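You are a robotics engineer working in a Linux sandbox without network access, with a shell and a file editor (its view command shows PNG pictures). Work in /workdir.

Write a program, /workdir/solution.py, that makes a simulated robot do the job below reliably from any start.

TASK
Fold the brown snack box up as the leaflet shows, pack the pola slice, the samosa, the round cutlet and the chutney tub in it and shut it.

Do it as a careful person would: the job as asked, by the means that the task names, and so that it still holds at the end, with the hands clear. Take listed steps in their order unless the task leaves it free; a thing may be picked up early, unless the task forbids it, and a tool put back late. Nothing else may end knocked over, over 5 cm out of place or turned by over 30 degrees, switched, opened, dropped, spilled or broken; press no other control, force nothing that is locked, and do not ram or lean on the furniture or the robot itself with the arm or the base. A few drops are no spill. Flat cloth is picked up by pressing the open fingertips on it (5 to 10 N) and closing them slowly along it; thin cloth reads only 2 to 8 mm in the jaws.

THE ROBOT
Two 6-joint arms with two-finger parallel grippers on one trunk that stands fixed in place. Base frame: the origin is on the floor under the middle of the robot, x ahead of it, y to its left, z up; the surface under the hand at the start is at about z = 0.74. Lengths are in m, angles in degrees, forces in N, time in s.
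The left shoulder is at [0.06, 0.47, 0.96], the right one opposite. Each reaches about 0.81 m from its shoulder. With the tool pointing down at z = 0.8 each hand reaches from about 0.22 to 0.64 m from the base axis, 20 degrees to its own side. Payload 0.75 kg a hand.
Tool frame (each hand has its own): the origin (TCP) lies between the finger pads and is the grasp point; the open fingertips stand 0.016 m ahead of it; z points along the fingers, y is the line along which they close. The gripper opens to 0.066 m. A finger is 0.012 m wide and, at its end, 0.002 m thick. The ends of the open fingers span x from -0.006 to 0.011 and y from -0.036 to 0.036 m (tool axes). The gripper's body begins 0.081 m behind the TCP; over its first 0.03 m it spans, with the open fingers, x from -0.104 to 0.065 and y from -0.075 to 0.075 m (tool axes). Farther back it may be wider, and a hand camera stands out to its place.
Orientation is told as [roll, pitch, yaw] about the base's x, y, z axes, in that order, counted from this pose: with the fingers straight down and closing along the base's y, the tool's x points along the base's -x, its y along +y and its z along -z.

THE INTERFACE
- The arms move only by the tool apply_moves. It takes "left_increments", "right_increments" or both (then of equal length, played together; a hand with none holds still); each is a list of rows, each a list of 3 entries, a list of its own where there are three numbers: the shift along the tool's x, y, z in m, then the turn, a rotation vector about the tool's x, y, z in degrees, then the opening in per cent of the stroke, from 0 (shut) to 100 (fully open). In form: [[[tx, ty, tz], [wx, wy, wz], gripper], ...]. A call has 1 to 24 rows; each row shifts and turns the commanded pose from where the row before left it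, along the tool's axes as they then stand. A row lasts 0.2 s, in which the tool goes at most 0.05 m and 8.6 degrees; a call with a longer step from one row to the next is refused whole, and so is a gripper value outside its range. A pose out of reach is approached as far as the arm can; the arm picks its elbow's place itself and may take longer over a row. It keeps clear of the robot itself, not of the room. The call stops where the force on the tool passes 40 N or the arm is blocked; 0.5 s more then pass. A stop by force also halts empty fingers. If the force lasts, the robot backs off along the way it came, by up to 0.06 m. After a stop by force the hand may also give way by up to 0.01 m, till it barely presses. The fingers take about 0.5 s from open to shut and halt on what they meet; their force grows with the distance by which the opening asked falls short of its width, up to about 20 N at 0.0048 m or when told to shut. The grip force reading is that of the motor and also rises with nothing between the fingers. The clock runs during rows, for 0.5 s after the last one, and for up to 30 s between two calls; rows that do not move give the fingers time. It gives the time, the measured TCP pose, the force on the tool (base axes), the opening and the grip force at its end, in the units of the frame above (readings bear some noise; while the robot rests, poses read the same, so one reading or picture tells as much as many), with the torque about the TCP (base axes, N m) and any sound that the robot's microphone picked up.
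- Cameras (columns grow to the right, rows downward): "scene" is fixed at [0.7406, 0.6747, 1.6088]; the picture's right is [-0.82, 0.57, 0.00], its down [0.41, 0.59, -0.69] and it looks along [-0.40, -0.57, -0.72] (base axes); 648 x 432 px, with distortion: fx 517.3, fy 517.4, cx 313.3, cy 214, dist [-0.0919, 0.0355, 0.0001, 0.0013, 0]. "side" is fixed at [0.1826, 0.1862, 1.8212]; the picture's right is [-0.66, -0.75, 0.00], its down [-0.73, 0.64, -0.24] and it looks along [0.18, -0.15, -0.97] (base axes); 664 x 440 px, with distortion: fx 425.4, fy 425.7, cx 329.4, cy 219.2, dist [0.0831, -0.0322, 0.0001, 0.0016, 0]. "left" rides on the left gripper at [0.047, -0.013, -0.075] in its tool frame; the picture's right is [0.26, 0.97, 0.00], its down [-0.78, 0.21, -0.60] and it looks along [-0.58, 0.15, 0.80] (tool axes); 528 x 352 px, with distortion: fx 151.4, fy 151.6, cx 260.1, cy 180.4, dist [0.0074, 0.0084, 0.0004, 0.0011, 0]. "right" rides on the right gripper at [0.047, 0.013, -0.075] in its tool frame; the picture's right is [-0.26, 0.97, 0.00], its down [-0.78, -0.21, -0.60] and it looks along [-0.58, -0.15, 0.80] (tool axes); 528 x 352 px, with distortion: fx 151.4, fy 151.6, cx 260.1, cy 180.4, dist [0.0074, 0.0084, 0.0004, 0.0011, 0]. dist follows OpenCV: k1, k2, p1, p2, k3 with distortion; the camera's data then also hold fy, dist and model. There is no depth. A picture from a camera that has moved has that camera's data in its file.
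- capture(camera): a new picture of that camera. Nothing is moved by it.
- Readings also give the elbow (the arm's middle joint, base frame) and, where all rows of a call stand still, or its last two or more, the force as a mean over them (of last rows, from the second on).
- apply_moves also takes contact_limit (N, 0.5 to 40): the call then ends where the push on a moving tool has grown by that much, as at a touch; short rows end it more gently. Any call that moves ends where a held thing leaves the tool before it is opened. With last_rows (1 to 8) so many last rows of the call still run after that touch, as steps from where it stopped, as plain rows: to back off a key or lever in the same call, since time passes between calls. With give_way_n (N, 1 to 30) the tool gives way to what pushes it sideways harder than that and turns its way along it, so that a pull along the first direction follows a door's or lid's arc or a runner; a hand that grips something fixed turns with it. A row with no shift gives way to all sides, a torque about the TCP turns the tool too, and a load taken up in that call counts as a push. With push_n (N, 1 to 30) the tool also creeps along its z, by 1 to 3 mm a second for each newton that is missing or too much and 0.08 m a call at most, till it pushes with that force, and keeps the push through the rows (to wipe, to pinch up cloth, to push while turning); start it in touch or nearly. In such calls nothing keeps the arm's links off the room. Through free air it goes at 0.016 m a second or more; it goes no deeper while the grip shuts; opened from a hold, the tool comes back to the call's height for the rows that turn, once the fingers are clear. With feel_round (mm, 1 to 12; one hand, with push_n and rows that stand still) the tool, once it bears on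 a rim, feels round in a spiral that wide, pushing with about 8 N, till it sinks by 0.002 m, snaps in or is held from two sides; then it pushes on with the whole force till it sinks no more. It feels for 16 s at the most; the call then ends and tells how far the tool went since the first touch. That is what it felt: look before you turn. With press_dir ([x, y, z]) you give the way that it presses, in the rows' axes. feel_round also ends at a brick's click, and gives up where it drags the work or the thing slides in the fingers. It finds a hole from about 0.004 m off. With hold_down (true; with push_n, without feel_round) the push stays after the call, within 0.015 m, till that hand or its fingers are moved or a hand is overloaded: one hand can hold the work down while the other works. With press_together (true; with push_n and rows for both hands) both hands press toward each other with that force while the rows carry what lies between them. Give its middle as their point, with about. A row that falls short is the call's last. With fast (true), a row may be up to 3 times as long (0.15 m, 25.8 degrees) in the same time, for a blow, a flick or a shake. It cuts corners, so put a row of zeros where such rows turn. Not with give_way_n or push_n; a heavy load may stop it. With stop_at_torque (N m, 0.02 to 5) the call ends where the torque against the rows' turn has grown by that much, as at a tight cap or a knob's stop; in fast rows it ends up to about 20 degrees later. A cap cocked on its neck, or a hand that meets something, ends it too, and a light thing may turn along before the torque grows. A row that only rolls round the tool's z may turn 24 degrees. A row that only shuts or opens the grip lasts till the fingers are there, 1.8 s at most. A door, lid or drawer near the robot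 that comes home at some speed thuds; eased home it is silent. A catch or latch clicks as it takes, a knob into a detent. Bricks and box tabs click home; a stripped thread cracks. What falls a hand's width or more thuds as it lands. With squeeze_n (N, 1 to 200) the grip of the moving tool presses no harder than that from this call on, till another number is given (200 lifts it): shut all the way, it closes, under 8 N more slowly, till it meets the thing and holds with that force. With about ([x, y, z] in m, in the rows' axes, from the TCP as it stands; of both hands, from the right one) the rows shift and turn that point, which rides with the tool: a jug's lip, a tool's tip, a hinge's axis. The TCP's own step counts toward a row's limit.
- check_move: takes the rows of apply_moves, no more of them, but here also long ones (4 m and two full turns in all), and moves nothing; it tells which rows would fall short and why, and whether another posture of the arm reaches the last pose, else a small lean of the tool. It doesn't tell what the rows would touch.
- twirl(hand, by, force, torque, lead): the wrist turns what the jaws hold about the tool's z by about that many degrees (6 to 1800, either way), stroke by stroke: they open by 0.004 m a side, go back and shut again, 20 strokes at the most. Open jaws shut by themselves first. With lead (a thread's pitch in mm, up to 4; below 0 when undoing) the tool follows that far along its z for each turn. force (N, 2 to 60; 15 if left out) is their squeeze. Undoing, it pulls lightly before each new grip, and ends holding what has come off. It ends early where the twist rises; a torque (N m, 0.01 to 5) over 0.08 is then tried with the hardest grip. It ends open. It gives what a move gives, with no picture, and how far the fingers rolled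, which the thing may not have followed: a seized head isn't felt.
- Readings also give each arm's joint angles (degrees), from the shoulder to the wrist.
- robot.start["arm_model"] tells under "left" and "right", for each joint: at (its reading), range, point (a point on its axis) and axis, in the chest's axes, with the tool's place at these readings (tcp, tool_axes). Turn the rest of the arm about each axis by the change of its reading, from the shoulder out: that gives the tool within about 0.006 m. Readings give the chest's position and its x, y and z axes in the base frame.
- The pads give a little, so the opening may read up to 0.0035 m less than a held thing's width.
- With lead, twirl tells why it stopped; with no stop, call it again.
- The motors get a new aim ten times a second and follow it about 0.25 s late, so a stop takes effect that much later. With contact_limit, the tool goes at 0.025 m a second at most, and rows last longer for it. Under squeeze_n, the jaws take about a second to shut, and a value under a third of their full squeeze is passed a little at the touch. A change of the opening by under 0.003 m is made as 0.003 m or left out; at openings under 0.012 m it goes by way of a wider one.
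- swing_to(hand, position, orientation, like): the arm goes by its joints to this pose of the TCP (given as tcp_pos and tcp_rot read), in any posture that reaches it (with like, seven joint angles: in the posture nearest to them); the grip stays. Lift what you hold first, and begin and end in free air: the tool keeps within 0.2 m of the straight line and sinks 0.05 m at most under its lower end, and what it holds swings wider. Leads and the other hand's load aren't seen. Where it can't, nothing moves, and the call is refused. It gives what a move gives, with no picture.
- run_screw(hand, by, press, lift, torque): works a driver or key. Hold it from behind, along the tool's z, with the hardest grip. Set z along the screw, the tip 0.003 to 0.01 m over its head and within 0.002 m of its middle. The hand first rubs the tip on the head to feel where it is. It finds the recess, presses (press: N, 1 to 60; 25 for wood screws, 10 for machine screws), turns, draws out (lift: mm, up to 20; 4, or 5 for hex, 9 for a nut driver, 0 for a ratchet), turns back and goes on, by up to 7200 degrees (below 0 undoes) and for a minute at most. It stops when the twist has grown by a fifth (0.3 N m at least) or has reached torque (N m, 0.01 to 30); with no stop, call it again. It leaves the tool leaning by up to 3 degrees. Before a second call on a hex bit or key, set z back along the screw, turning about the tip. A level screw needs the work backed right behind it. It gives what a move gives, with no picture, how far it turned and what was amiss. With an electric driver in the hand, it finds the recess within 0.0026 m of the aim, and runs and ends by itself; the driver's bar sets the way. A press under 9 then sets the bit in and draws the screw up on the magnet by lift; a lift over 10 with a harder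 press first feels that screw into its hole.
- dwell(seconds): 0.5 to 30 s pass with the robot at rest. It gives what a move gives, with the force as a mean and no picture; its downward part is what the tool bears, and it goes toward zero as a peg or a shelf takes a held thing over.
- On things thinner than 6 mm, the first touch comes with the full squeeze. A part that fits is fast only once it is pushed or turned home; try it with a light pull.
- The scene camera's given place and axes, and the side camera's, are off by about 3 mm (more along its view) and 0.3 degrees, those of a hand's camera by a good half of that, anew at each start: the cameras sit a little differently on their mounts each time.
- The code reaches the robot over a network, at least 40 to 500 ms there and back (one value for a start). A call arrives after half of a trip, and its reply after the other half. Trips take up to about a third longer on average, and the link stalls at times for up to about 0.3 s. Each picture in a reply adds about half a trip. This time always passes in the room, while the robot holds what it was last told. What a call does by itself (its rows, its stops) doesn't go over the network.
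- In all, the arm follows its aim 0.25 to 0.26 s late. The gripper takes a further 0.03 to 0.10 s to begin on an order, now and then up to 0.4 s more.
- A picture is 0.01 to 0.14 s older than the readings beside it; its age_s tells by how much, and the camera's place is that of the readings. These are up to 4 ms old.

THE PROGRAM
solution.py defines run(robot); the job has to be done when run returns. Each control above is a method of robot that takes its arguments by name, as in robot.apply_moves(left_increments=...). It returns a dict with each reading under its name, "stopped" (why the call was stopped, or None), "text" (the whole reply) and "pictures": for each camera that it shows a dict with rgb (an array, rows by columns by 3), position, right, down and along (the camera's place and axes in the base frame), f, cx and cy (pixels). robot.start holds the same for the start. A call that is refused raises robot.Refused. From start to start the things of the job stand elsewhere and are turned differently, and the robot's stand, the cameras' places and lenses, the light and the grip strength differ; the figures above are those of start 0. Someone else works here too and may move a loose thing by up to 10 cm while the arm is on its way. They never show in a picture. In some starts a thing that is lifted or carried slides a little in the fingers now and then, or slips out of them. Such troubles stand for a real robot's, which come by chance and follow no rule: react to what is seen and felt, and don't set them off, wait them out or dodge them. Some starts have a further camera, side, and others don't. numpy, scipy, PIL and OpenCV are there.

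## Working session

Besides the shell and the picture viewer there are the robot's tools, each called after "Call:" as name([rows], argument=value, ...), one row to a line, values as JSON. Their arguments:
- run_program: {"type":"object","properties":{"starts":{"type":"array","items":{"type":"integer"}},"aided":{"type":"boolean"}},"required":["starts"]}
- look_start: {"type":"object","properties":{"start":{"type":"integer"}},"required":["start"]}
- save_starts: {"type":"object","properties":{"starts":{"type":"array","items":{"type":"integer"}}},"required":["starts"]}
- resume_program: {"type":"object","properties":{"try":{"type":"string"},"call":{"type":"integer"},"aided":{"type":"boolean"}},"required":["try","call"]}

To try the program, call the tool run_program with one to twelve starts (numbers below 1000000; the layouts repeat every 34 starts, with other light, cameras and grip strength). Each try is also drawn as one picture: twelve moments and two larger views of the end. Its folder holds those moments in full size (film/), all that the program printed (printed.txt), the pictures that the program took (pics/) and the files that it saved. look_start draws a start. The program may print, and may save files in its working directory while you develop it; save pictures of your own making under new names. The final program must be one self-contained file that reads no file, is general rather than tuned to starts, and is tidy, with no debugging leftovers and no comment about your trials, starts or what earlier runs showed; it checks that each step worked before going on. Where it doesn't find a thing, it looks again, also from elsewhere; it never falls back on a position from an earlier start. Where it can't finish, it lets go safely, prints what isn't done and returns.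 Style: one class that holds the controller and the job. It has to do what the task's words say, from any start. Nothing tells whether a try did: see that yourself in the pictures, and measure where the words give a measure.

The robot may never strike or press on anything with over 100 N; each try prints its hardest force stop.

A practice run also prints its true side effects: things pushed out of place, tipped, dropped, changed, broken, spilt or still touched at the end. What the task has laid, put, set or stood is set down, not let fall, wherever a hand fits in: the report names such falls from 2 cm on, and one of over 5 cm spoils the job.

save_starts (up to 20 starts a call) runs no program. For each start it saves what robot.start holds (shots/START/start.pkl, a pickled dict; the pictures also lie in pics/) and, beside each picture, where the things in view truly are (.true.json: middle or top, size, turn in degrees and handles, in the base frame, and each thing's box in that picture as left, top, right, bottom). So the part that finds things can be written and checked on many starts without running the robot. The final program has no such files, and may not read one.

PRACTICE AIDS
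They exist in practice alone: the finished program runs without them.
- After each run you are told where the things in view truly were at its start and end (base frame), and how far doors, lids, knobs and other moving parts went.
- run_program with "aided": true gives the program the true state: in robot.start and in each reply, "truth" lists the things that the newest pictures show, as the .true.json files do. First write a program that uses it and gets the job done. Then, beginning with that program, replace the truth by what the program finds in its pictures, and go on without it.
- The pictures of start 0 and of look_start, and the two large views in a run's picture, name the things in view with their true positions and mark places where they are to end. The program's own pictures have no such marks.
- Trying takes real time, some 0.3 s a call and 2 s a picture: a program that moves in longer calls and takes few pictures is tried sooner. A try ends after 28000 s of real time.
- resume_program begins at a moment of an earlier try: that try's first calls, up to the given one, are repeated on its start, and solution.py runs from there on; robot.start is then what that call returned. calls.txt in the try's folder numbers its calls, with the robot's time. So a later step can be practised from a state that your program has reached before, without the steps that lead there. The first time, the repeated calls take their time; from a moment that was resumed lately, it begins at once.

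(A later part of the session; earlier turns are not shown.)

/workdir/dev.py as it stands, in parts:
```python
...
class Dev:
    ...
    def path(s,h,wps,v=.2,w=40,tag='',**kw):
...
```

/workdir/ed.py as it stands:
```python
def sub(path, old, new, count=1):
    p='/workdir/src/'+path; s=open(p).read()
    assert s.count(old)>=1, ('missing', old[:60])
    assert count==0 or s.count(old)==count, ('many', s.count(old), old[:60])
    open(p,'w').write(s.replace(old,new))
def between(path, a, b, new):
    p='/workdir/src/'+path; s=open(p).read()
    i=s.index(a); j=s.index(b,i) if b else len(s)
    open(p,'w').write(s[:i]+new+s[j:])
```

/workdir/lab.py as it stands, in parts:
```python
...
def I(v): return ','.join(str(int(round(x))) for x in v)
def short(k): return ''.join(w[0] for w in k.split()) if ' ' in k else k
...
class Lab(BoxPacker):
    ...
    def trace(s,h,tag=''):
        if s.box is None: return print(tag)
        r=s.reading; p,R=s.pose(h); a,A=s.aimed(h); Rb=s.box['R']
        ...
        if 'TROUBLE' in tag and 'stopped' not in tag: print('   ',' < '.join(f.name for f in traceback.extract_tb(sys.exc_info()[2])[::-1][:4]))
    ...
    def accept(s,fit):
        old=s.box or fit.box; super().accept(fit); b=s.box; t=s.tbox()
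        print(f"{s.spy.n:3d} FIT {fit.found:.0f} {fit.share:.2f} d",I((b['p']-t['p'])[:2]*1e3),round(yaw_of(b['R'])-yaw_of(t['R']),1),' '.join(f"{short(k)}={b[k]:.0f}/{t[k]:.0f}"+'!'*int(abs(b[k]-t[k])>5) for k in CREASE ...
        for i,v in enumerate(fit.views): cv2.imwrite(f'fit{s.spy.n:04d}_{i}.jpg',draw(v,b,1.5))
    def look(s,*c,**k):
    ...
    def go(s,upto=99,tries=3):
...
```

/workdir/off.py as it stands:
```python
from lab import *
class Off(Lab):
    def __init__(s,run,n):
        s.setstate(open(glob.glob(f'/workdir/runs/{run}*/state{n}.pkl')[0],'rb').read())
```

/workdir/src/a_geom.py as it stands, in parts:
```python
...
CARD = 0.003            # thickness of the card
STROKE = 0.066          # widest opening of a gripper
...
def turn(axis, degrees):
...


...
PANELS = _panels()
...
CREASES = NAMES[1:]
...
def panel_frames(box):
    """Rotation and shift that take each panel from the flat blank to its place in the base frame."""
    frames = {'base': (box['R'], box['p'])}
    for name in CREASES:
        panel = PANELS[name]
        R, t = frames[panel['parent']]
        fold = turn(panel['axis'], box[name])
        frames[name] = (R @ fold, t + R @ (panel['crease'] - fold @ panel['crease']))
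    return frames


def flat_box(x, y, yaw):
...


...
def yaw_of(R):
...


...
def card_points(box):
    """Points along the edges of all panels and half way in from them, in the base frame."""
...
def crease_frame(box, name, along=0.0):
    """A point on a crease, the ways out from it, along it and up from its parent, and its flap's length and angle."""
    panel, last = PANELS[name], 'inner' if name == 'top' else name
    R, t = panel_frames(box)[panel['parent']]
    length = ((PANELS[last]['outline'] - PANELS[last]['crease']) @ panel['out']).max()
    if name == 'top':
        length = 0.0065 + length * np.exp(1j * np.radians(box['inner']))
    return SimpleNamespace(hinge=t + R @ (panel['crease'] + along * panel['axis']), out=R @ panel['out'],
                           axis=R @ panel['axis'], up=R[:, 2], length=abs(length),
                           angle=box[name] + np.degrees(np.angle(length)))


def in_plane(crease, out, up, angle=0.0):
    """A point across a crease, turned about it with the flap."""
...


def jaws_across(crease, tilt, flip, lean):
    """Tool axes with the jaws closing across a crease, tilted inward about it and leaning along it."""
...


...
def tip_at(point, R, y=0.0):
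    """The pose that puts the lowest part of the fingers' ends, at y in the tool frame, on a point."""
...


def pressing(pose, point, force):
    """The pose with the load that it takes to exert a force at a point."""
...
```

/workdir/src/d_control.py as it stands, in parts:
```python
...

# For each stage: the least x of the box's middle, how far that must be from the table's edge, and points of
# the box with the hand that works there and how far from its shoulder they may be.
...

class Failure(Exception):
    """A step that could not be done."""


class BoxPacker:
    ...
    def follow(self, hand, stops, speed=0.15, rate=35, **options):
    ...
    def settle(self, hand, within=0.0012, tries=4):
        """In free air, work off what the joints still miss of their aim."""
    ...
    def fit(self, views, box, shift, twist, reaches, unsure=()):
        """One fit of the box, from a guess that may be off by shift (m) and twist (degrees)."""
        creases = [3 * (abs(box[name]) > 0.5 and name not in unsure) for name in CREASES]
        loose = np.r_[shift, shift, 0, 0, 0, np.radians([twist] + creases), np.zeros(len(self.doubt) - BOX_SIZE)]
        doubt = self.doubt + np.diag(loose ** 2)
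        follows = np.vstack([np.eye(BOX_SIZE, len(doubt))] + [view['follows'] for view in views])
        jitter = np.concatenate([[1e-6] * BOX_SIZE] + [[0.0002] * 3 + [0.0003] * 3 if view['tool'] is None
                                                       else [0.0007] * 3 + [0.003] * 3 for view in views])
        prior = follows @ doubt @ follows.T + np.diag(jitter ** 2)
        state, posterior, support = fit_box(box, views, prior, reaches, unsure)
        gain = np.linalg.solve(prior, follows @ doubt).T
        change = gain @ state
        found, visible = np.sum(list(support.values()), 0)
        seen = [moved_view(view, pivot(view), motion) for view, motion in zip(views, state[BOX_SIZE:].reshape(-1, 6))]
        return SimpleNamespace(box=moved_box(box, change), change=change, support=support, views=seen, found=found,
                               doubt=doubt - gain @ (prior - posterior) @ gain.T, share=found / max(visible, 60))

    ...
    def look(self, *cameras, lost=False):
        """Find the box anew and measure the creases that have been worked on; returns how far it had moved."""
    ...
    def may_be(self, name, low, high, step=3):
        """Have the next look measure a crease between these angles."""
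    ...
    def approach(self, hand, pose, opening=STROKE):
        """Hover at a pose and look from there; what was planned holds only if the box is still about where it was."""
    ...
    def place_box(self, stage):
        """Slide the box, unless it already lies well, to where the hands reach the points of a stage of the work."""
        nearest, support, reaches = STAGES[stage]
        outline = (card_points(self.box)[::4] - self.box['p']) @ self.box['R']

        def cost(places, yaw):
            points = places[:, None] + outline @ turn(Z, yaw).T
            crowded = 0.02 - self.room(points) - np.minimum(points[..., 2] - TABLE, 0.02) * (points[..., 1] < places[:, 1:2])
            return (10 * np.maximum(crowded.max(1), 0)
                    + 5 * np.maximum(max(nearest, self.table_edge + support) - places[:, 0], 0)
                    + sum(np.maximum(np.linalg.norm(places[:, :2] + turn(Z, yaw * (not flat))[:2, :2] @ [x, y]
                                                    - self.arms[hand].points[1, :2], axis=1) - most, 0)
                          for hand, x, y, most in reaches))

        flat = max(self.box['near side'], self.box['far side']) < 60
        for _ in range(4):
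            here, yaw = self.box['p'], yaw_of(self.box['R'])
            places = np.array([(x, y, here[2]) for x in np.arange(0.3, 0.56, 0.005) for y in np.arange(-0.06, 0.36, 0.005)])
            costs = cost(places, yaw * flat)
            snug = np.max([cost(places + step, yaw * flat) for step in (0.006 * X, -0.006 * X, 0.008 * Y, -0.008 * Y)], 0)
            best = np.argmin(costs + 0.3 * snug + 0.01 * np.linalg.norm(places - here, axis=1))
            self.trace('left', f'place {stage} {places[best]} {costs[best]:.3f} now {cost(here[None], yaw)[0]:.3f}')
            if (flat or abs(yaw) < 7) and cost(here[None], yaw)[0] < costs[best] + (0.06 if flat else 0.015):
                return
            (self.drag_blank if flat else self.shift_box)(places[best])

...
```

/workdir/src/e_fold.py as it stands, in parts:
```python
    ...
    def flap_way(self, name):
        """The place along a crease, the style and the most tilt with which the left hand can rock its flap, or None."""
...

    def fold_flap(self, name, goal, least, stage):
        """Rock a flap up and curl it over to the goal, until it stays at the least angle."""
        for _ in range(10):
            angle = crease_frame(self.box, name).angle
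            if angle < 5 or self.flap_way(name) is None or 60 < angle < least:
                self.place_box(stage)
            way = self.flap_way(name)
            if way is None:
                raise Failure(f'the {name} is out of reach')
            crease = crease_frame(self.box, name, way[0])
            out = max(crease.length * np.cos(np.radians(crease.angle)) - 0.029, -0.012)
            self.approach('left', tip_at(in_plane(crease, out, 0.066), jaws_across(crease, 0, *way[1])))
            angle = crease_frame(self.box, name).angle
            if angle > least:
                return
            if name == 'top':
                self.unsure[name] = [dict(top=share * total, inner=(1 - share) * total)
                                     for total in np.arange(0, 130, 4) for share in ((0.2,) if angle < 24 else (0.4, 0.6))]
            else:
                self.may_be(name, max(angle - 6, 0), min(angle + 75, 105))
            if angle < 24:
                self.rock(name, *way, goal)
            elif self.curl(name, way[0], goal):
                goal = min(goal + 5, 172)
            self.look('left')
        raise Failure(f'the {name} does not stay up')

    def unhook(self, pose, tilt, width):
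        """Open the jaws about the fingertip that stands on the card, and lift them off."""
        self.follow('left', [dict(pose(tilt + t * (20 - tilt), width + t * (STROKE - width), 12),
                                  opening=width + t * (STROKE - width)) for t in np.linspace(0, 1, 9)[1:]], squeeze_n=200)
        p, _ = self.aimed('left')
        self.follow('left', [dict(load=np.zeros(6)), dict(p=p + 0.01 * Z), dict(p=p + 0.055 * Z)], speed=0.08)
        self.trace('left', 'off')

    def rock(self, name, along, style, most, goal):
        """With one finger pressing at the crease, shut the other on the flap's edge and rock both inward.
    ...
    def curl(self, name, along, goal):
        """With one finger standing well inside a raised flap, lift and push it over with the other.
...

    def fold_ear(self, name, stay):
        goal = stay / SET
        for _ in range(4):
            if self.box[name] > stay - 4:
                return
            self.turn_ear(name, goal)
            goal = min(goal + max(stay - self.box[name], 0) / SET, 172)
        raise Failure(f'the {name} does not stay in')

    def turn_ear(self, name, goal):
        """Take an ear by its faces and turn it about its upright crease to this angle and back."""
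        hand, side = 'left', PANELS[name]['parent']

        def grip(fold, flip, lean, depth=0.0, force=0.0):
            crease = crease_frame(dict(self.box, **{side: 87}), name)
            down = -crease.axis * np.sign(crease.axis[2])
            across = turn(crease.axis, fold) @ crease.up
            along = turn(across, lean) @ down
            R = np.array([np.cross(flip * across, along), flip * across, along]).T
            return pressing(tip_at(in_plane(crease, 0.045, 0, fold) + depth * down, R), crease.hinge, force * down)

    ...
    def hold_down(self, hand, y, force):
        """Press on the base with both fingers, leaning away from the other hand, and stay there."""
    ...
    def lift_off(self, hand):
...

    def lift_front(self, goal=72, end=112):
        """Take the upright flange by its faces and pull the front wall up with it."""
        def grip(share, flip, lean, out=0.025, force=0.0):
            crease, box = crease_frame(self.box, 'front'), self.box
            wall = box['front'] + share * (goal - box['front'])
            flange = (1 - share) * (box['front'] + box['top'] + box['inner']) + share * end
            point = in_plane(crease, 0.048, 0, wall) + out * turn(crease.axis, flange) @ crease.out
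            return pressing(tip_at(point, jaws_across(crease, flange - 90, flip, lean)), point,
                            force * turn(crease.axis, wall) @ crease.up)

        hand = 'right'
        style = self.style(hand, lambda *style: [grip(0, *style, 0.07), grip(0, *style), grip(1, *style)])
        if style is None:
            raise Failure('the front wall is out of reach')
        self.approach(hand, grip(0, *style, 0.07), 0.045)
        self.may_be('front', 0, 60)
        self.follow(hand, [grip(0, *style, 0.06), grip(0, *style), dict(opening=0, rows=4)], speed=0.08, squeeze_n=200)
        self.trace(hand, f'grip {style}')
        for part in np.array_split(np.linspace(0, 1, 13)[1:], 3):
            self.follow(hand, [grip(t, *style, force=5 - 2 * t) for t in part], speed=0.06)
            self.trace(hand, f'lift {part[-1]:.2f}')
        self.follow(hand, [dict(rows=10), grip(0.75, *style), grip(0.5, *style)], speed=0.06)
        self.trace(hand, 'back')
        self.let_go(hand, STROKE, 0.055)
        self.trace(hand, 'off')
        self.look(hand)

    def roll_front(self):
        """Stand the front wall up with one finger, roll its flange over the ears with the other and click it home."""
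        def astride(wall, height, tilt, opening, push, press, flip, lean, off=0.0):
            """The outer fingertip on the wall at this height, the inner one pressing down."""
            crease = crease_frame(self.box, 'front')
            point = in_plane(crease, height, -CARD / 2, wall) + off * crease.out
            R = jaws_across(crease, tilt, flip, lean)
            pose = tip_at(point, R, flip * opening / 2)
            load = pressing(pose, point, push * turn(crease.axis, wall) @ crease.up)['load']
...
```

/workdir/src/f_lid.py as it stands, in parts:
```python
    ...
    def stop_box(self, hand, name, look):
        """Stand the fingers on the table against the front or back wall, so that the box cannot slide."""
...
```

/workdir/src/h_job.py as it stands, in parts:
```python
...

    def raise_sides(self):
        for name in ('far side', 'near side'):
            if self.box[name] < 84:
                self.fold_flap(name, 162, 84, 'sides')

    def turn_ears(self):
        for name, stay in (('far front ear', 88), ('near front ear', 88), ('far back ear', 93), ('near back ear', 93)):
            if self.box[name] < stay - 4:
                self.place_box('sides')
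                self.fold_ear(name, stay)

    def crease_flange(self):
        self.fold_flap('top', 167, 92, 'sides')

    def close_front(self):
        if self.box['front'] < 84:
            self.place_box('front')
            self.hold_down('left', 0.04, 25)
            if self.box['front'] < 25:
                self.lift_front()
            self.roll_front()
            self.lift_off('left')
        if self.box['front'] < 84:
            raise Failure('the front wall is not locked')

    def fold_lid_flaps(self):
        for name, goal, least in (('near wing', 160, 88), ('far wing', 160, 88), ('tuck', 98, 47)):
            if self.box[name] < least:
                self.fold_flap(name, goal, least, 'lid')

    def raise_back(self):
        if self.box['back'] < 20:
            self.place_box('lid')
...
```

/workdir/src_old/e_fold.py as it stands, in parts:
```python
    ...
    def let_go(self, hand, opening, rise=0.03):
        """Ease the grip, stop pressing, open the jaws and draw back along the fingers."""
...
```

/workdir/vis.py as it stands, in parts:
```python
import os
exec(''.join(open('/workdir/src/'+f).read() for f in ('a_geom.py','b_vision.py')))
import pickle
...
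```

```bash
cd /workdir && python3 - <<'E'
from ed import *
sub('a_geom.py','''    panel, last = PANELS[name], 'inner' if name == 'top' else name
    R, t = panel_frames(box)[panel['parent']]
    length = ((PANELS[last]['outline'] - PANELS[last]['crease']) @ panel['out']).max()
    if name == 'top':
        length = 0.0065 + length * np.exp(1j * np.radians(box['inner']))
    return SimpleNamespace(hinge=t + R @ (panel['crease'] + along * panel['axis']), out=R @ panel['out'],
                           axis=R @ panel['axis'], up=R[:, 2], length=abs(length),
                           angle=box[name] + np.degrees(np.angle(length)))
''','''    panel = PANELS[name]
    R, t = panel_frames(box)[panel['parent']]
    return SimpleNamespace(hinge=t + R @ (panel['crease'] + along * panel['axis']), out=R @ panel['out'],
                           axis=R @ panel['axis'], up=R[:, 2], angle=box[name],
                           length=((panel['outline'] - panel['crease']) @ panel['out']).max())
''')
between('e_fold.py','    def fold_flap','    def unhook','''    def fold_flap(self, name, goal, least, stage):
        """Rock a flap up and curl it over to the goal, until it stays at the least angle."""
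        for count in range(9):
            if count == 0 or self.flap_way(name) is None or (stage == 'blank' and self.box[name] >= 60):
                stage = 'sides' if stage == 'blank' and self.box[name] >= 60 else stage
                self.place_box(stage)
            way = self.flap_way(name)
            if way is None:
                raise Failure(f'the {name} is out of reach')
            crease = crease_frame(self.box, name, way[0])
            out = max(crease.length * np.cos(np.radians(crease.angle)) - 0.029, -0.012)
            self.approach('left', tip_at(in_plane(crease, out, 0.066), jaws_across(crease, 0, *way[1])))
            angle = self.box[name]
            if angle < least:
                self.may_be(name, max(angle - 6, 0), min(angle + 75, 105))
                if angle < 29:
                    self.rock(name, *way, goal)
                elif self.curl(name, way[0], goal):
                    goal = min(goal + 5, 172)
                self.look('left')
            if self.box[name] >= least:
                return
        raise Failure(f'the {name} does not stay up')

''')
between('e_fold.py','    def fold_ear','    def turn_ear','')
sub('e_fold.py',"crease = crease_frame(dict(self.box, **{side: 87}), name)","crease = crease_frame(dict(self.box, **{side: 87}) if self.box[name] < 45 else self.box, name)")
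between('e_fold.py','    def lift_front','    def roll_front','''    def lift_front(self):
        """Take the raised flange by its faces and pull the front wall upright with it."""
        def grip(share, flip, lean, out=0.026, force=0.0):
            crease, box = crease_frame(self.box, 'front'), self.box
            wall = np.interp(share, [0, 1], [box['front'], 88])
            flange = np.interp(share, [0, 0.5], [box['front'] + box['top'] + box['inner'], 90])
            point = in_plane(crease, 0.053 - 0.005 * share, 0, wall) + out * turn(crease.axis, flange) @ crease.out
            return pressing(tip_at(point, jaws_across(crease, flange - 90, flip, lean)), point,
                            force * turn(crease.axis, wall) @ crease.up)

        hand = 'right'
        style = self.style(hand, lambda *style: [grip(0, *style, 0.07), grip(0, *style), grip(1, *style)])
        if style is None:
            raise Failure('the front wall is out of reach')
        self.approach(hand, grip(0, *style, 0.07), 0.045)
        self.unsure['front'] = [dict(front=wall, top=0, inner=inner) for wall in range(0, 61, 4) for inner in range(10, 71, 10)]
        self.follow(hand, [grip(0, *style, 0.06), grip(0, *style), dict(opening=0, rows=4)], speed=0.08, squeeze_n=200)
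        self.trace(hand, f'grip {style}')
        for part in np.array_split(np.linspace(0, 1, 13)[1:], 3):
            self.follow(hand, [grip(t, *style, force=5 - 2 * t) for t in part], speed=0.06)
            self.trace(hand, f'lift {part[-1]:.2f}')
        self.follow(hand, [dict(rows=5), grip(0.75, *style), grip(0.5, *style)], speed=0.06)
        self.let_go(hand, STROKE, 0.05)
        self.trace(hand, 'off')
        self.look(hand)

    def crease_top(self):
        """Clamp the narrow top of the raised front wall and bend the crease below it."""
        def grip(share, out, flip, lean, opening=CARD):
            crease, wall = crease_frame(self.box, 'front'), self.box['front']
            way = np.interp(share, [0, 1], [wall + 16, 105])
            point = in_plane(crease, 0.048, 0, wall + share * (8 - wall)) + out * turn(crease.axis, way) @ crease.out
            return tip_at(point, jaws_across(crease, way - 90, flip, lean), flip * min(opening - CARD, 0.04) / 2)

        hand = 'right'
        style = self.style(hand, lambda *style: [grip(0, 0.065, *style, STROKE), grip(0, 0, *style), grip(1, 0, *style)])
        if style is None:
            raise Failure('the front wall is out of reach')
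        self.approach(hand, grip(0, 0.065, *style, STROKE))
        self.unsure['front'] = [dict(front=wall, top=top, inner=inner) for wall in range(12, 53, 4)
                                for top, inner in ((0, 25), (0, 40), (48, 5), (48, 20), (48, 35), (48, 50))]
        self.follow(hand, [grip(0, -0.001, *style, STROKE)], speed=0.08)
        self.settle(hand)
        self.trace(hand, f'around {style}')
        self.follow(hand, [dict(grip(0, -0.001, *style, opening), opening=opening)
                           for opening in np.linspace(0.043, CARD, 7)] + [dict(opening=0, rows=3)], squeeze_n=200)
        self.trace(hand, 'clamp')
        for part in np.array_split(np.linspace(0, 1, 13)[1:], 3):
            self.follow(hand, [grip(t, 0.002 * t - 0.001, *style) for t in part], speed=0.05)
            self.trace(hand, f'lower {part[-1]:.2f}')
        self.follow(hand, [dict(rows=12), grip(0.5, 0.001, *style)], speed=0.05)
        self.let_go(hand, STROKE, 0.065)
        self.trace(hand, 'off')
        self.look(hand)

''')
between('h_job.py','    def raise_sides','    def fold_lid_flaps','''    def raise_sides(self):
        for name, stage in (('far side', 'blank'), ('near side', 'sides')):
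            if self.box[name] < 82:
                self.fold_flap(name, 164, 82, stage)

    def turn_ears(self):
        for name, goal, least in (('far front ear', 154, 78), ('near front ear', 154, 78),
                                  ('far back ear', 163, 83), ('near back ear', 163, 83)):
            if self.box[name] < least:
                self.place_box('sides')
                self.turn_ear(name, goal)
            if self.box[name] < least:
                raise Failure(f'the {name} does not stay in')

    def crease_flange(self):
        self.fold_flap('inner', 112, 52, 'sides')

    def close_front(self):
        if self.box['front'] < 84:
            self.place_box('front')
            self.hold_down('left', 0.04, 25)
            if self.box['front'] < 22:
                self.lift_front()
            if self.box['front'] >= 22 and self.box['top'] < 30:
                self.crease_top()
            if self.box['top'] >= 30:
                self.roll_front()
            self.lift_off('left')
        if self.box['front'] < 84:
            raise Failure('the front wall is not locked')

''')
E
cat > t16.py <<'E'
from off import *
import sys
s=Off('064_start21',24)
class Got(Exception): pass
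def stop(*a,**k): raise Got
s.approach=s.travel=s.follow=stop; s.trace=lambda *a:None
st=BoxPacker.style; last=[None]
def style(*a,**k):
    r=st(s,*a,**k); last[0]=r; return r
s.style=style
UP={n:86 for n in CREASES if 'side' in n}; EARS=dict(UP,**{n:88 for n in CREASES if 'ear' in n.split()})
LK=dict(EARS,**LOCKED); W=dict(LK,**{'near wing':90,'far wing':90,'tuck':54})
def flap(n):
    def f():
        w=s.flap_way(n)
        return '.' if w is None else {42:'ABCD',37:'abcd',32:'wxyz'}[w[2]][abs(w[1][1])//10]
    return f
def op(fn):
    def f():
        try: fn()
        except Got: return str(min(abs(last[0][1])//10,9))
        except Failure: return '.'
    return f
OPS=dict(fs=({},flap('far side')),ns=({},flap('near side')),inner=(EARS,flap('inner')),fw=(LK,flap('far wing')),nw=(LK,flap('near wing')),tuck=(LK,flap('tuck')),
 ffe=(UP,op(lambda:s.turn_ear('far front ear',154))),nfe=(UP,op(lambda:s.turn_ear('near front ear',154))),fbe=(UP,op(lambda:s.turn_ear('far back ear',163))),nbe=(UP,op(lambda:s.turn_ear('near back ear',163))),
 lift=(dict(EARS,inner=62),op(s.lift_front)),top=(dict(EARS,front=40,inner=30),op(s.crease_top)),roll=(dict(EARS,front=31,top=50,inner=23),op(s.roll_front)),
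 rlid=(W,op(s.raise_lid)),stopR=(W,op(lambda:s.stop_box('right','front',True))),push=(dict(W,back=60,lid=41),op(s.push_lid)),tin=(dict(W,back=90,lid=64),op(s.tuck_in)),stopL=(W,op(lambda:s.stop_box('left','back',True))))
names=sys.argv[1].split(','); xs=np.arange(.34,.47,.02)
print('  y  '+' '.join(f'{n:7s}' for n in names))
for y in np.arange(*map(float,sys.argv[2:5])):
    row=[]
    for n in names:
        r=''
        for x in xs:
            s.box=dict(flat_box(x,y,0),**OPS[n][0]); r+=OPS[n][1]()
        row.append(r)
    print(f'{y:5.2f}',' '.join(row),flush=True)
E
(python3 t16.py fs,ns,inner,ffe,nfe,fbe,nbe 0.12 0.37 0.04 > v/m1.txt &  python3 t16.py lift,top,roll,fw,nw,tuck,rlid,stopR,push,tin,stopL -0.04 0.25 0.04 > v/m2.txt; wait); echo "x = .34 .36 .38 .40 .42 .44 .46"; cat v/m1.txt v/m2.txt
```

```text
x = .34 .36 .38 .40 .42 .44 .46
  y  fs      ns      inner   ffe     nfe     fbe     nbe    
 0.12 AAAAAAb ...AAAA zzz.... ....... ..00000 0000000 ..00000
 0.16 AAAAAAA ...AAAA AAbb... 01..... ..00000 0000000 ..00000
 0.20 AAAAAAA ...AAAA AAAAAbb 0001... ..00000 0000000 ..00000
 0.24 AAAAAAA ...AAAA AAAAAAA 000001. ..00000 0000000 ..00000
 0.28 bbabbab ...AAAA AAAAAAA 0000001 ..00000 0000000 ..00000
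 0.32 bbbbbbb ...AAAA AAAAAAA 0000000 ..00000 0000000 ..00000
 0.36 bbbbbbb ...AAAA AAAAAAA 0000000 ..00000 0000000 ..00000
  y  lift    top     roll    fw      nw      tuck    rlid    stopR   push    tin     stopL  
-0.04 0000000 0000000 0000000 AAAAAAA ..AAAAA AAAAAAA ....... 0000000 0000000 0000000 0000000
 0.00 0000000 0000000 0000000 AAAAAAA ..AAAAA AAAAAAA ....... 0000000 0000000 0000000 0000000
 0.04 0000000 0000000 0000000 bbbbbbb ..AAAAA AAAAAAA ..00000 0000000 0000000 0000011 0000000
 0.08 0000001 0000012 0000012 bbbbbbb ..AAAAA AAAAAAA ..00000 0000000 0000000 0011223 0000000
 0.12 0001122 00112.. 001223. cbbbbbb ..AAAAA AAAAAAA ..00000 0000000 0000000 22233.. 0000000
 0.16 11233.. 333.... 23..... cccccbb ..AAAAA AAAAAAA ..00000 000000. 0000000 ....... 0000000
 0.20 ....... ....... ....... ycccccc ..AAAAA AAAAAAA ..00000 0000... 0000000 ....... 0000000
 0.24 ....... ....... ....... ccccccc ..AAAAA AAAAAAA ..00000 0...... 0000000 ....... 0000000
```

```bash
cd /workdir && python3 - <<'E'
from ed import *
between('d_control.py','# For each stage','class Failure','''# For each stage: the least x of the box's middle, how far that must be from the table's edge, the range of its
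# y, and points of the box with the hand that works there and how far from its shoulder they may be.
STAGES = {
    'blank': (0.35, 0.05, (0.0, 0.24), [('left', 0.0965, 0, 0.55)]),
    'sides': (0.4, 0.105, (0.0, 0.28), [('left', 0.0965, -0.145, 0.575)]),
    'front': (0.365, 0.06, (0.0, 0.2), [('right', 0, -0.1, 0.56), ('left', 0, 0.04, 0.58)]),
    'lid': (0.387, 0.1, (0.05, 0.2), [('left', 0.11, 0.25, 0.54), ('right', 0, -0.01, 0.66)]),
    'packing': (0.375, 0.06, (0.02, 0.2), [('right', 0.04, 0.04, 0.665), ('left', 0, 0.02, 0.6)]),
}


''')
between('d_control.py',"        nearest, support, reaches = STAGES[stage]","        for _ in range(4):\n            here",'''        nearest, support, span, reaches = STAGES[stage]
        outline = (card_points(self.box)[::4] - self.box['p']) @ self.box['R']
        flat = max(self.box['near side'], self.box['far side']) < 60

        def cost(places, yaw):
            points, R = places[:, None] + outline @ turn(Z, yaw).T, turn(Z, yaw)[:2, :2]
            crowded = 0.02 - self.room(points) - np.minimum(points[..., 2] - TABLE, 0.02) * (points[..., 1] < places[:, 1:2])
            terms = [10 * crowded.max(1), 3 * (nearest - places[:, 0]), 5 * (self.table_edge + support - places[:, 0]),
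                     span[0] - places[:, 1], places[:, 1] - span[1]]
            terms += [np.linalg.norm(places[:, :2] + R @ [x, y] - self.arms[hand].points[1, :2], axis=1) - most
                      for hand, x, y, most in reaches]
            return np.maximum(terms, 0).sum(0)

''')
sub('d_control.py',"for step in (0.006 * X, -0.006 * X, 0.008 * Y, -0.008 * Y)]","for step in (0.01 * X, -0.01 * X, 0.012 * Y, -0.012 * Y)]")
sub('d_control.py',"            self.trace('left', f'place {stage} {places[best]} {costs[best]:.3f} now {cost(here[None], yaw)[0]:.3f}')\n","")
sub('d_control.py',"            (self.drag_blank if flat","            self.trace('left', f'place {stage} {I(places[best][:2] * 1000)} {costs[best]:.3f} now {cost(here[None], yaw)[0]:.3f}')\n            (self.drag_blank if flat")
sub('d_control.py',"creases = [3 * (abs(box[name]) > 0.5 and name not in unsure) for name in CREASES]","creases = [(4 if name in self.unsure else 1.2) * (abs(box[name]) > 0.5 and name not in unsure) for name in CREASES]")
s=open('lab.py').read()
a=s.index("        print(f\"{s.spy.n:3d} FIT"); b=s.index("        for i,v in enumerate(fit.views): cv2.imwrite(f'fit")
s=s[:a]+'''        bad=(np.linalg.norm((b['p']-t['p'])[:2])>.0045 or any(abs(b[k]-t[k])>6 for k in s.unsure) or fit.share<.55) and '' in s.spy.T
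        print(f"{s.spy.n:3d} {'BADFIT' if bad else 'FIT'} {fit.found:.0f} {fit.share:.2f} d",I((b['p']-t['p'])[:2]*1e3),round(yaw_of(b['R'])-yaw_of(t['R']),1),' '.join(f"{short(k)}={b[k]:.0f}/{t[k]:.0f}"+'!'*int(abs(b[k]-t[k])>5) for k in CREASES if k in s.unsure or (abs(b[k]-t[k])>6 and '' in s.spy.T) or abs(b[k]-old[k])>4))
'''+s[b:]
open('lab.py','w').write(s)
E
cat > ob.sh <<'E'
#!/bin/bash
# usage: ob.sh N [keep-regex] [from] [max lines]
for r in $(ls -d runs/* | tail -$1); do echo "#### $r"; sed -n "/${3:-.}/,\$p" $r/out.txt | grep -E "==|TROUBLE|BADFIT|!!|~~|GAVE|DONE|dump|Error|${2:-zzz}" | cut -c1-150 | head -${4:-60}; tail -3 $r/printed.txt; done
E
cat > solution.py <<'E'
import sys; sys.path.insert(0,'/workdir')
from lab import *
def run(robot):
    Lab(robot).go(5,2)
E
```

```text
(no output)
```

Call:
run_program(starts=[0,17], aided=true)

```text
start 0: the program ran to its end; ended at 925 s after 461 calls; force stops 2, the hardest at 40 N; side effects: none; picture: runs/069_start0/film.png
truly, at the start (base frame, m): brown snack box middle [0.388, 0.13, 0.741], turned 22.0 degrees; pola slice middle [0.659, -0.175, 0.761], turned -89.0 degrees; brown snack box inside top [0.387, 0.132, 0.743], turned 22.0 degrees; samosa middle [0.577, -0.178, 0.759], turned -89.0 degrees; round cutlet middle [0.492, -0.18, 0.759], turned 91.0 degrees; chutney tub middle [0.409, -0.182, 0.761], turned -89.0 degrees; brown snack box left side middle [0.275, 0.086, 0.741], turned to 0.0 degrees (shut 90.0, open 0.0); brown snack box front wall middle [0.434, 0.013, 0.741], turned to -0.0 degrees (shut 90.0, open 0.0); brown snack box back wall middle [0.341, 0.247, 0.741], turned to -0.0 degrees (shut 90.0, open 0.0); brown snack box left front ear middle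 [0.322, -0.033, 0.741], turned to -0.0 degrees (shut 90.0, open 0.0); brown snack box left back ear middle [0.23, 0.202, 0.741], turned to 0.0 degrees (shut 90.0, open 0.0); brown snack box wall top middle [0.444, -0.012, 0.741], turned to -0.0 degrees (shut 90.0, open 0.0); brown snack box right side middle [0.5, 0.174, 0.741], turned to 0.0 degrees (shut 90.0, open 0.0); brown snack box inner wall middle [0.454, -0.037, 0.741], turned to 0.0 degrees (shut 90.0, open 0.0); brown snack box right front ear middle [0.547, 0.056, 0.741], turned to -0.0 degrees (shut 90.0, open 0.0); brown snack box right back ear middle [0.454, 0.291, 0.741], turned to 0.0 degrees (shut 90.0, open 0.0)
truly, at the end (base frame, m): brown snack box middle [0.367, 0.103, 0.741], turned 0.0 degrees; pola slice middle [0.659, -0.175, 0.761], turned -89.0 degrees; brown snack box inside top [0.367, 0.104, 0.743], turned 0.0 degrees; samosa middle [0.577, -0.178, 0.759], turned -89.0 degrees; round cutlet middle [0.492, -0.18, 0.759], turned 91.0 degrees; chutney tub middle [0.409, -0.182, 0.761], turned -89.0 degrees; brown snack box inner wall middle [0.366, -0.007, 0.794], turned to 74.2 degrees (shut 90.0, open 0.0); brown snack box wall top middle [0.366, -0.029, 0.783], turned to 33.4 degrees (shut 90.0, open 0.0); brown snack box front wall middle [0.366, -0.014, 0.761], turned to 52.1 degrees (shut 90.0, open 0.0); brown snack box left back ear middle [0.295, 0.202, 0.768], turned to 89.8 degrees (shut 90.0, open 0.0); brown snack box back wall middle [0.368, 0.228, 0.742], turned to 0.2 degrees (shut 90.0, open 0.0); brown snack box right back ear middle [0.438, 0.201, 0.767], turned to 87.9 degrees (shut 90.0, open 0.0); brown snack box right front ear middle [0.434, 0.003, 0.767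], turned to 88.9 degrees (shut 90.0, open 0.0); brown snack box left front ear middle [0.296, 0.004, 0.769], turned to 88.0 degrees (shut 90.0, open 0.0); brown snack box left side middle [0.268, 0.103, 0.766], turned to 83.5 degrees (shut 90.0, open 0.0); brown snack box right side middle [0.464, 0.102, 0.766], turned to 87.7 degrees (shut 90.0, open 0.0)
truly, parts that move: brown snack box left side turns from 90 (shut) to 0 (open) degrees: 0 at the start, 0 to 143.7 on the way, 83.5 at the end; brown snack box front wall turns from 90 (shut) to 0 (open) degrees: -0 at the start, -0.2 to 90.7 on the way, 52.1 at the end; brown snack box back wall turns from 90 (shut) to 0 (open) degrees: -0 at the start, -0.6 to 3.9 on the way, 0.2 at the end; brown snack box left front ear turns from 90 (shut) to 0 (open) degrees: -0 at the start, -16.3 to 153.9 on the way, 88 at the end; brown snack box left back ear turns from 90 (shut) to 0 (open) degrees: 0 at the start, -16.7 to 156.9 on the way, 89.8 at the end; brown snack box wall top turns from 90 (shut) to 0 (open) degrees: -0 at the start, -2.2 to 60.8 on the way, 33.4 at the end; brown snack box right side turns from 90 (shut) to 0 (open) degrees: 0 at the start, 0 to 149.6 on the way, 87.7 at the end; brown snack box inner wall turns from 90 (shut) to 0 (open) degrees: 0 at the start, -0.3 to 125.3 on the way, 74.2 at the end

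start 17: the program ran to its end; ended at 479 s after 272 calls; force stops 0; side effects: none; picture: runs/069_start17/film.png
truly, at the start (base frame, m): brown snack box middle [0.393, 0.122, 0.741], turned 32.0 degrees; pola slice middle [0.539, -0.193, 0.761], turned -101.0 degrees; brown snack box inside top [0.392, 0.124, 0.743], turned 32.0 degrees; samosa middle [0.458, -0.177, 0.759], turned -101.0 degrees; round cutlet middle [0.375, -0.16, 0.759], turned 79.0 degrees; chutney tub middle [0.294, -0.144, 0.761], turned -101.0 degrees; small white board middle [0.416, -0.169, 0.745], turned -101.0 degrees; brown snack box left front ear middle [0.358, -0.05, 0.741], turned to -0.0 degrees (shut 90.0, open 0.0); brown snack box left side middle [0.291, 0.058, 0.741], turned to 0.0 degrees (shut 90.0, open 0.0); brown snack box back wall middle [0.327, 0.229, 0.741], turned to -0.0 degrees (shut 90.0, open 0.0); brown snack box left back ear middle [0.225, 0.165, 0.741], turned to 0.0 degrees (shut 90.0, open 0.0); brown snack box inner wall middle [0.488, -0.031, 0.741], turned to 0.0 degrees (shut 90.0, open 0.0); brown snack box wall top middle [0.474, -0.008, 0.741], turned to -0.0 degrees (shut 90.0, open 0.0); brown snack box front wall middle [0.46, 0.015, 0.741], turned to -0.0 degrees (shut 90.0, open 0.0); brown snack box right side middle [0.496, 0.186, 0.741], turned to 0.0 degrees (shut 90.0, open 0.0); brown snack box right back ear middle [0.429, 0.292, 0.741], turned to 0.0 degrees (shut 90.0, open 0.0)
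truly, at the end (base frame, m): brown snack box middle [0.389, 0.137, 0.741], turned 34.0 degrees; pola slice middle [0.539, -0.193, 0.761], turned -101.0 degrees; brown snack box inside top [0.388, 0.138, 0.743], turned 34.0 degrees; samosa middle [0.458, -0.177, 0.759], turned -101.0 degrees; round cutlet middle [0.375, -0.16, 0.759], turned 79.0 degrees; chutney tub middle [0.294, -0.144, 0.761], turned -101.0 degrees; brown snack box right side middle [0.489, 0.204, 0.742], turned to 0.1 degrees (shut 90.0, open 0.0); brown snack box right back ear middle [0.42, 0.308, 0.742], turned to 0.4 degrees (shut 90.0, open 0.0); brown snack box right front ear middle [0.56, 0.098, 0.742], turned to 0.3 degrees (shut 90.0, open 0.0); brown snack box back wall middle [0.319, 0.242, 0.742], turned to 0.0 degrees (shut 90.0, open 0.0); brown snack box front wall middle [0.459, 0.032, 0.742], turned to 0.2 degrees (shut 90.0, open 0.0); brown snack box wall top middle [0.474, 0.01, 0.742], turned to -0.0 degrees (shut 90.0, open 0.0); brown snack box inner wall middle [0.489, -0.013, 0.742], turned to -0.0 degrees (shut 90.0, open 0.0); brown snack box left side middle [0.289, 0.07, 0.742], turned to 0.1 degrees (shut 90.0, open 0.0); snack box leaflet middle [0.731, 0.106, 0.873], turned -86.0 degrees; brown snack box right lid wing middle [0.343, 0.406, 0.742], turned to 0.1 degrees (shut 90.0, open 0.0)
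truly, parts that move: brown snack box left front ear turns from 90 (shut) to 0 (open) degrees: -0 at the start, -0 to 0.2 on the way, 0.2 at the end; brown snack box left side turns from 90 (shut) to 0 (open) degrees: 0 at the start, 0 to 0.1 on the way, 0.1 at the end; brown snack box back wall turns from 90 (shut) to 0 (open) degrees: -0 at the start, -0 to 0.1 on the way, 0 at the end; brown snack box left back ear turns from 90 (shut) to 0 (open) degrees: 0 at the start, 0 to 0.3 on the way, 0.2 at the end; brown snack box inner wall turns from 90 (shut) to 0 (open) degrees: 0 at the start, 0 to 0 on the way, -0 at the end; brown snack box wall top turns from 90 (shut) to 0 (open) degrees: -0 at the start, -0 to -0 on the way, -0 at the end; brown snack box front wall turns from 90 (shut) to 0 (open) degrees: -0 at the start, -0 to 0.3 on the way, 0.2 at the end; brown snack box right side turns from 90 (shut) to 0 (open) degrees: 0 at the start, 0 to 0.5 on the way, 0.1 at the end
```

```bash
cd /workdir && ./ob.sh 2 'place| off |ear '
```

```text
#### runs/069_start0
== finding the blank
dump 25 step 1 real 26s
== raising the sides
 28 BADFIT 78 0.74 d -1,5 -0.4 
 38 off l 121,-3,86 e 1,0,1 F -1,1,-2 o 65.9 T=381,131,22
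 51 off l 120,-2,83 e 0,1,-2 F 1,0,-2 o 65.9 T=382,133,22
 63 off l 122,-1,82 e 2,2,-2 F -1,0,-2 o 65.9 T=377,136,23
 79 off l 121,-1,85 e 1,2,0 F 1,0,-2 o 65.9 fs=21 T=373,137,25
   !! 88 apply_moves stopped in row 3 (left hand): the force on the tool passed its limit at 40 N (the readings []
 88 TROUBLE the left arm was stopped l 119,-2,14 e 0,0,0 F 1,0,3 o 42.1 fs=22 T=374,137,25
109 off l 121,-4,85 e 1,-1,1 F 0,0,-3 o 65.9 fs=35 T=369,138,26
127 off l 101,-4,86 e 0,-1,2 F -1,-1,-3 o 65.5 fs=71 T=365,136,25
130 place sides 410,260 0.000 now 0.153 l 106,-4,86 e 0,-1,2 F -1,-1,-3 o 65.5 
153 off l 78,-6,83 e -1,-3,-1 F 0,0,-4 o 65.9 fs=87 ffe=-13 fbe=-14 T=400,255,0
169 off l -119,-4,86 e 1,-1,2 F 1,1,-2 o 65.9 ns=18 T=401,256,0
182 off l -120,-3,85 e 1,0,1 F 0,0,-1 o 65.9 ns=30 T=399,255,0
203 off l -99,-2,85 e 3,1,1 F 0,1,-2 o 65.9 ns=65 T=408,257,0
223 off l -80,-5,82 e 1,-2,-3 F 1,1,-3 o 65.5 ns=83 nfe=-1 nbe=-2 T=411,257,0
dump 226 step 2 real 239s
== turning the ears in
232 ear 154 l 79,-61,41 e -1,-1,-1 F -5,2,7 o 2.0 fs=88 ffe=154
243 ear 154 l -78,-54,41 e 0,1,-1 F 3,-1,0 o 2.0 ns=87 nfe=154 T=408,258,0
254 ear 163 l 86,58,41 e 0,0,-1 F -5,3,6 o 2.0 fbe=154 T=420,244,7
258 place sides 410,260 0.000 now 0.016 l 62,99,93 e 0,-2,-1 F 0,-1,-2 o 65.9 fbe=89 T=418,242,8
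261 grip near side 0 (-1, 0) l -98,-1,36 e -1,2,-3 F 1,0,3 o 2.3 ns=88 T=417,242,8
272 ear 163 l -83,52,42 e 1,0,0 F 2,-1,-1 o 2.0 nbe=157 T=400,254,-5
dump 276 step 3 real 314s
== creasing the front wall
289 off l 3,-181,84 e 0,-2,0 F 1,0,-2 o 65.9 top=0 inner=16 T=398,254,-4
305 off l 2,-178,86 e -1,1,1 F 0,1,-2 o 65.5 top=0 inner=25 T=398,259,-6
321 off l 0,-178,84 e -3,2,0 F 1,1,-3 o 65.9 top=0 inner=36 T=399,262,-6
341 off l 0,-159,85 e -3,0,1 F 0,1,-2 o 65.9 top=1 inner=64 T=398,264,-6
dump 344 step 4 real 379s
== locking the front wall
344 place front 375,80 0.000 now 0.219 l 1,-161,85 e -3,0,1 F 0,1,-2 o 65.9 
347 grip near side 0 (-1, 0) l -100,-1,38 e -3,2,-1 F 0,0,5 o 2.3 ns=89 T=394,264,-6
370 off r 5,-140,127 e 2,-2,-1 F -1,0,-2 o 65.9 front=41 top=0 inner=49
387 off r 1,-160,101 e -2,-1,-1 F 0,1,-1 o 65.9 front=24 top=15 inner=47
   !! 414 apply_moves stopped in row 12 (right hand): the force on the tool passed its limit at 40 N (the readin []
414 TROUBLE the right arm was stopped l -9,38,22 e 0,0,0 F -1,1,3 o 40.2 front=85 top=17 inner=119 back=4 T=367,70,-4 tilt=4
457 off r 5,-100,108 e 2,-3,-2 F -1,0,-2 o 30.4 front=52 top=33 inner=74 ns=84 nfe=88 T=367,103,0
461 TROUBLE the front wall is not locked l -2,94,93 e -2,-1,-1 F 4,-3,-3 o 40.2 
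GAVE UP
#### runs/069_start17
== finding the blank
 13 BADFIT 146 0.70 d -1,4 -0.1 
 23 BADFIT 104 0.69 d -3,4 -0.1 
 23 BADFIT 104 0.69 d -3,4 -0.1 
 25 BADFIT 105 0.73 d -3,4 -0.1 
 25 BADFIT 105 0.73 d -3,4 -0.1 
dump 25 step 1 real 24s
== raising the sides
 28 BADFIT 78 0.74 d -4,5 -0.0 
 38 off l 120,-4,85 e 0,-1,1 F 0,0,-3 o 65.9 
 41 BADFIT 237 0.72 d -4,3 0.1 fs=2/0
 44 BADFIT 78 0.75 d -5,4 0.2 
 54 off l 120,-3,83 e 0,0,-1 F 0,0,-3 o 65.7 T=393,124,32
 57 BADFIT 240 0.73 d -4,3 0.3 fs=2/0
 60 BADFIT 80 0.73 d -4,4 0.3 
 66 off l 119,-3,83 e -1,0,-1 F -1,0,-3 o 65.9 T=393,125,32
 69 BADFIT 244 0.74 d -4,3 0.3 fs=2/0
 72 BADFIT 78 0.74 d -5,4 0.4 
 78 off l 120,-2,82 e 0,1,-2 F 0,0,-2 o 65.9 T=392,125,32
 81 BADFIT 243 0.74 d -4,3 0.4 fs=2/0
 84 BADFIT 78 0.74 d -5,5 0.4 
 90 off l 120,-2,83 e 0,1,-1 F -1,0,-2 o 65.9 T=392,126,32
 96 BADFIT 79 0.74 d -4,4 0.5 
102 off l 120,-1,83 e 0,2,-2 F -1,0,-2 o 65.9 T=392,127,32
108 BADFIT 79 0.75 d -5,3 0.6 
114 off l 120,-2,83 e 0,1,-1 F 1,0,-2 o 65.8 T=391,128,32
120 BADFIT 78 0.75 d -5,3 0.7 
126 off l 119,-2,83 e -1,1,-1 F 1,0,-2 o 65.9 T=390,128,33
129 BADFIT 242 0.73 d -4,3 -0.3 fs=0/0
132 BADFIT 80 0.74 d -5,4 -0.2 
138 off l 118,-2,83 e -2,1,-2 F -1,1,-3 o 65.9 T=390,129,33
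141 BADFIT 244 0.73 d -5,2 -0.2 fs=0/0
141 TROUBLE the far side does not stay up l 119,-1,83 e -2,1,-2 F -1,1,-3 o 65.9 
147 BADFIT 288 0.74 d -4,2 -0.3 
150 BADFIT 77 0.74 d -6,4 -0.1 
157 off l 119,-5,82 e -1,-2,-2 F 0,0,-3 o 65.8 T=390,130,33
160 BADFIT 245 0.74 d -4,2 -0.0 fs=0/0
163 BADFIT 78 0.73 d -5,4 -0.0 
172 off l 120,-2,84 e 0,1,0 F -1,0,-3 o 65.9 T=391,131,33
175 BADFIT 248 0.74 d -5,2 -0.0 fs=0/0
178 BADFIT 78 0.75 d -6,4 0.0 
185 off l 123,-2,83 e 3,1,-2 F 1,0,-3 o 65.9 T=391,132,33
188 BADFIT 248 0.74 d -4,2 0.2 fs=0/0
191 BADFIT 77 0.73 d -6,4 0.3 
201 off l 120,-3,83 e 0,0,-1 F 0,0,-3 o 65.9 T=392,133,33
204 BADFIT 248 0.74 d -5,2 0.4 fs=0/0
207 BADFIT 78 0.73 d -6,3 0.4 
217 off l 120,-3,85 e 0,0,0 F 0,0,-3 o 65.9 T=390,134,33
220 BADFIT 247 0.74 d -5,1 0.6 fs=0/0
223 BADFIT 76 0.72 d -6,3 0.6 
230 off l 119,-3,82 e -1,0,-2 F 0,0,-2 o 65.7 T=390,135,34
233 BADFIT 249 0.74 d -5,1 -0.4 fs=0/0
236 BADFIT 78 0.73 d -6,2 -0.3 
243 off l 120,-4,84 e 0,-1,-1 F 0,0,-2 o 65.9 T=389,136,34
246 BADFIT 246 0.74 d -5,1 -0.3 fs=0/0
249 BADFIT 78 0.75 d -6,3 -0.2 
255 off l 120,-4,84 e 0,-1,0 F 1,-1,-3 o 65.9 T=390,137,34
258 BADFIT 246 0.74 d -5,1 -0.1 fs=1/0
261 BADFIT 78 0.75 d -6,2 -0.1 
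269 off l 120,-3,84 e 0,0,0 F 0,0,-3 o 65.9 T=389,137,34
```

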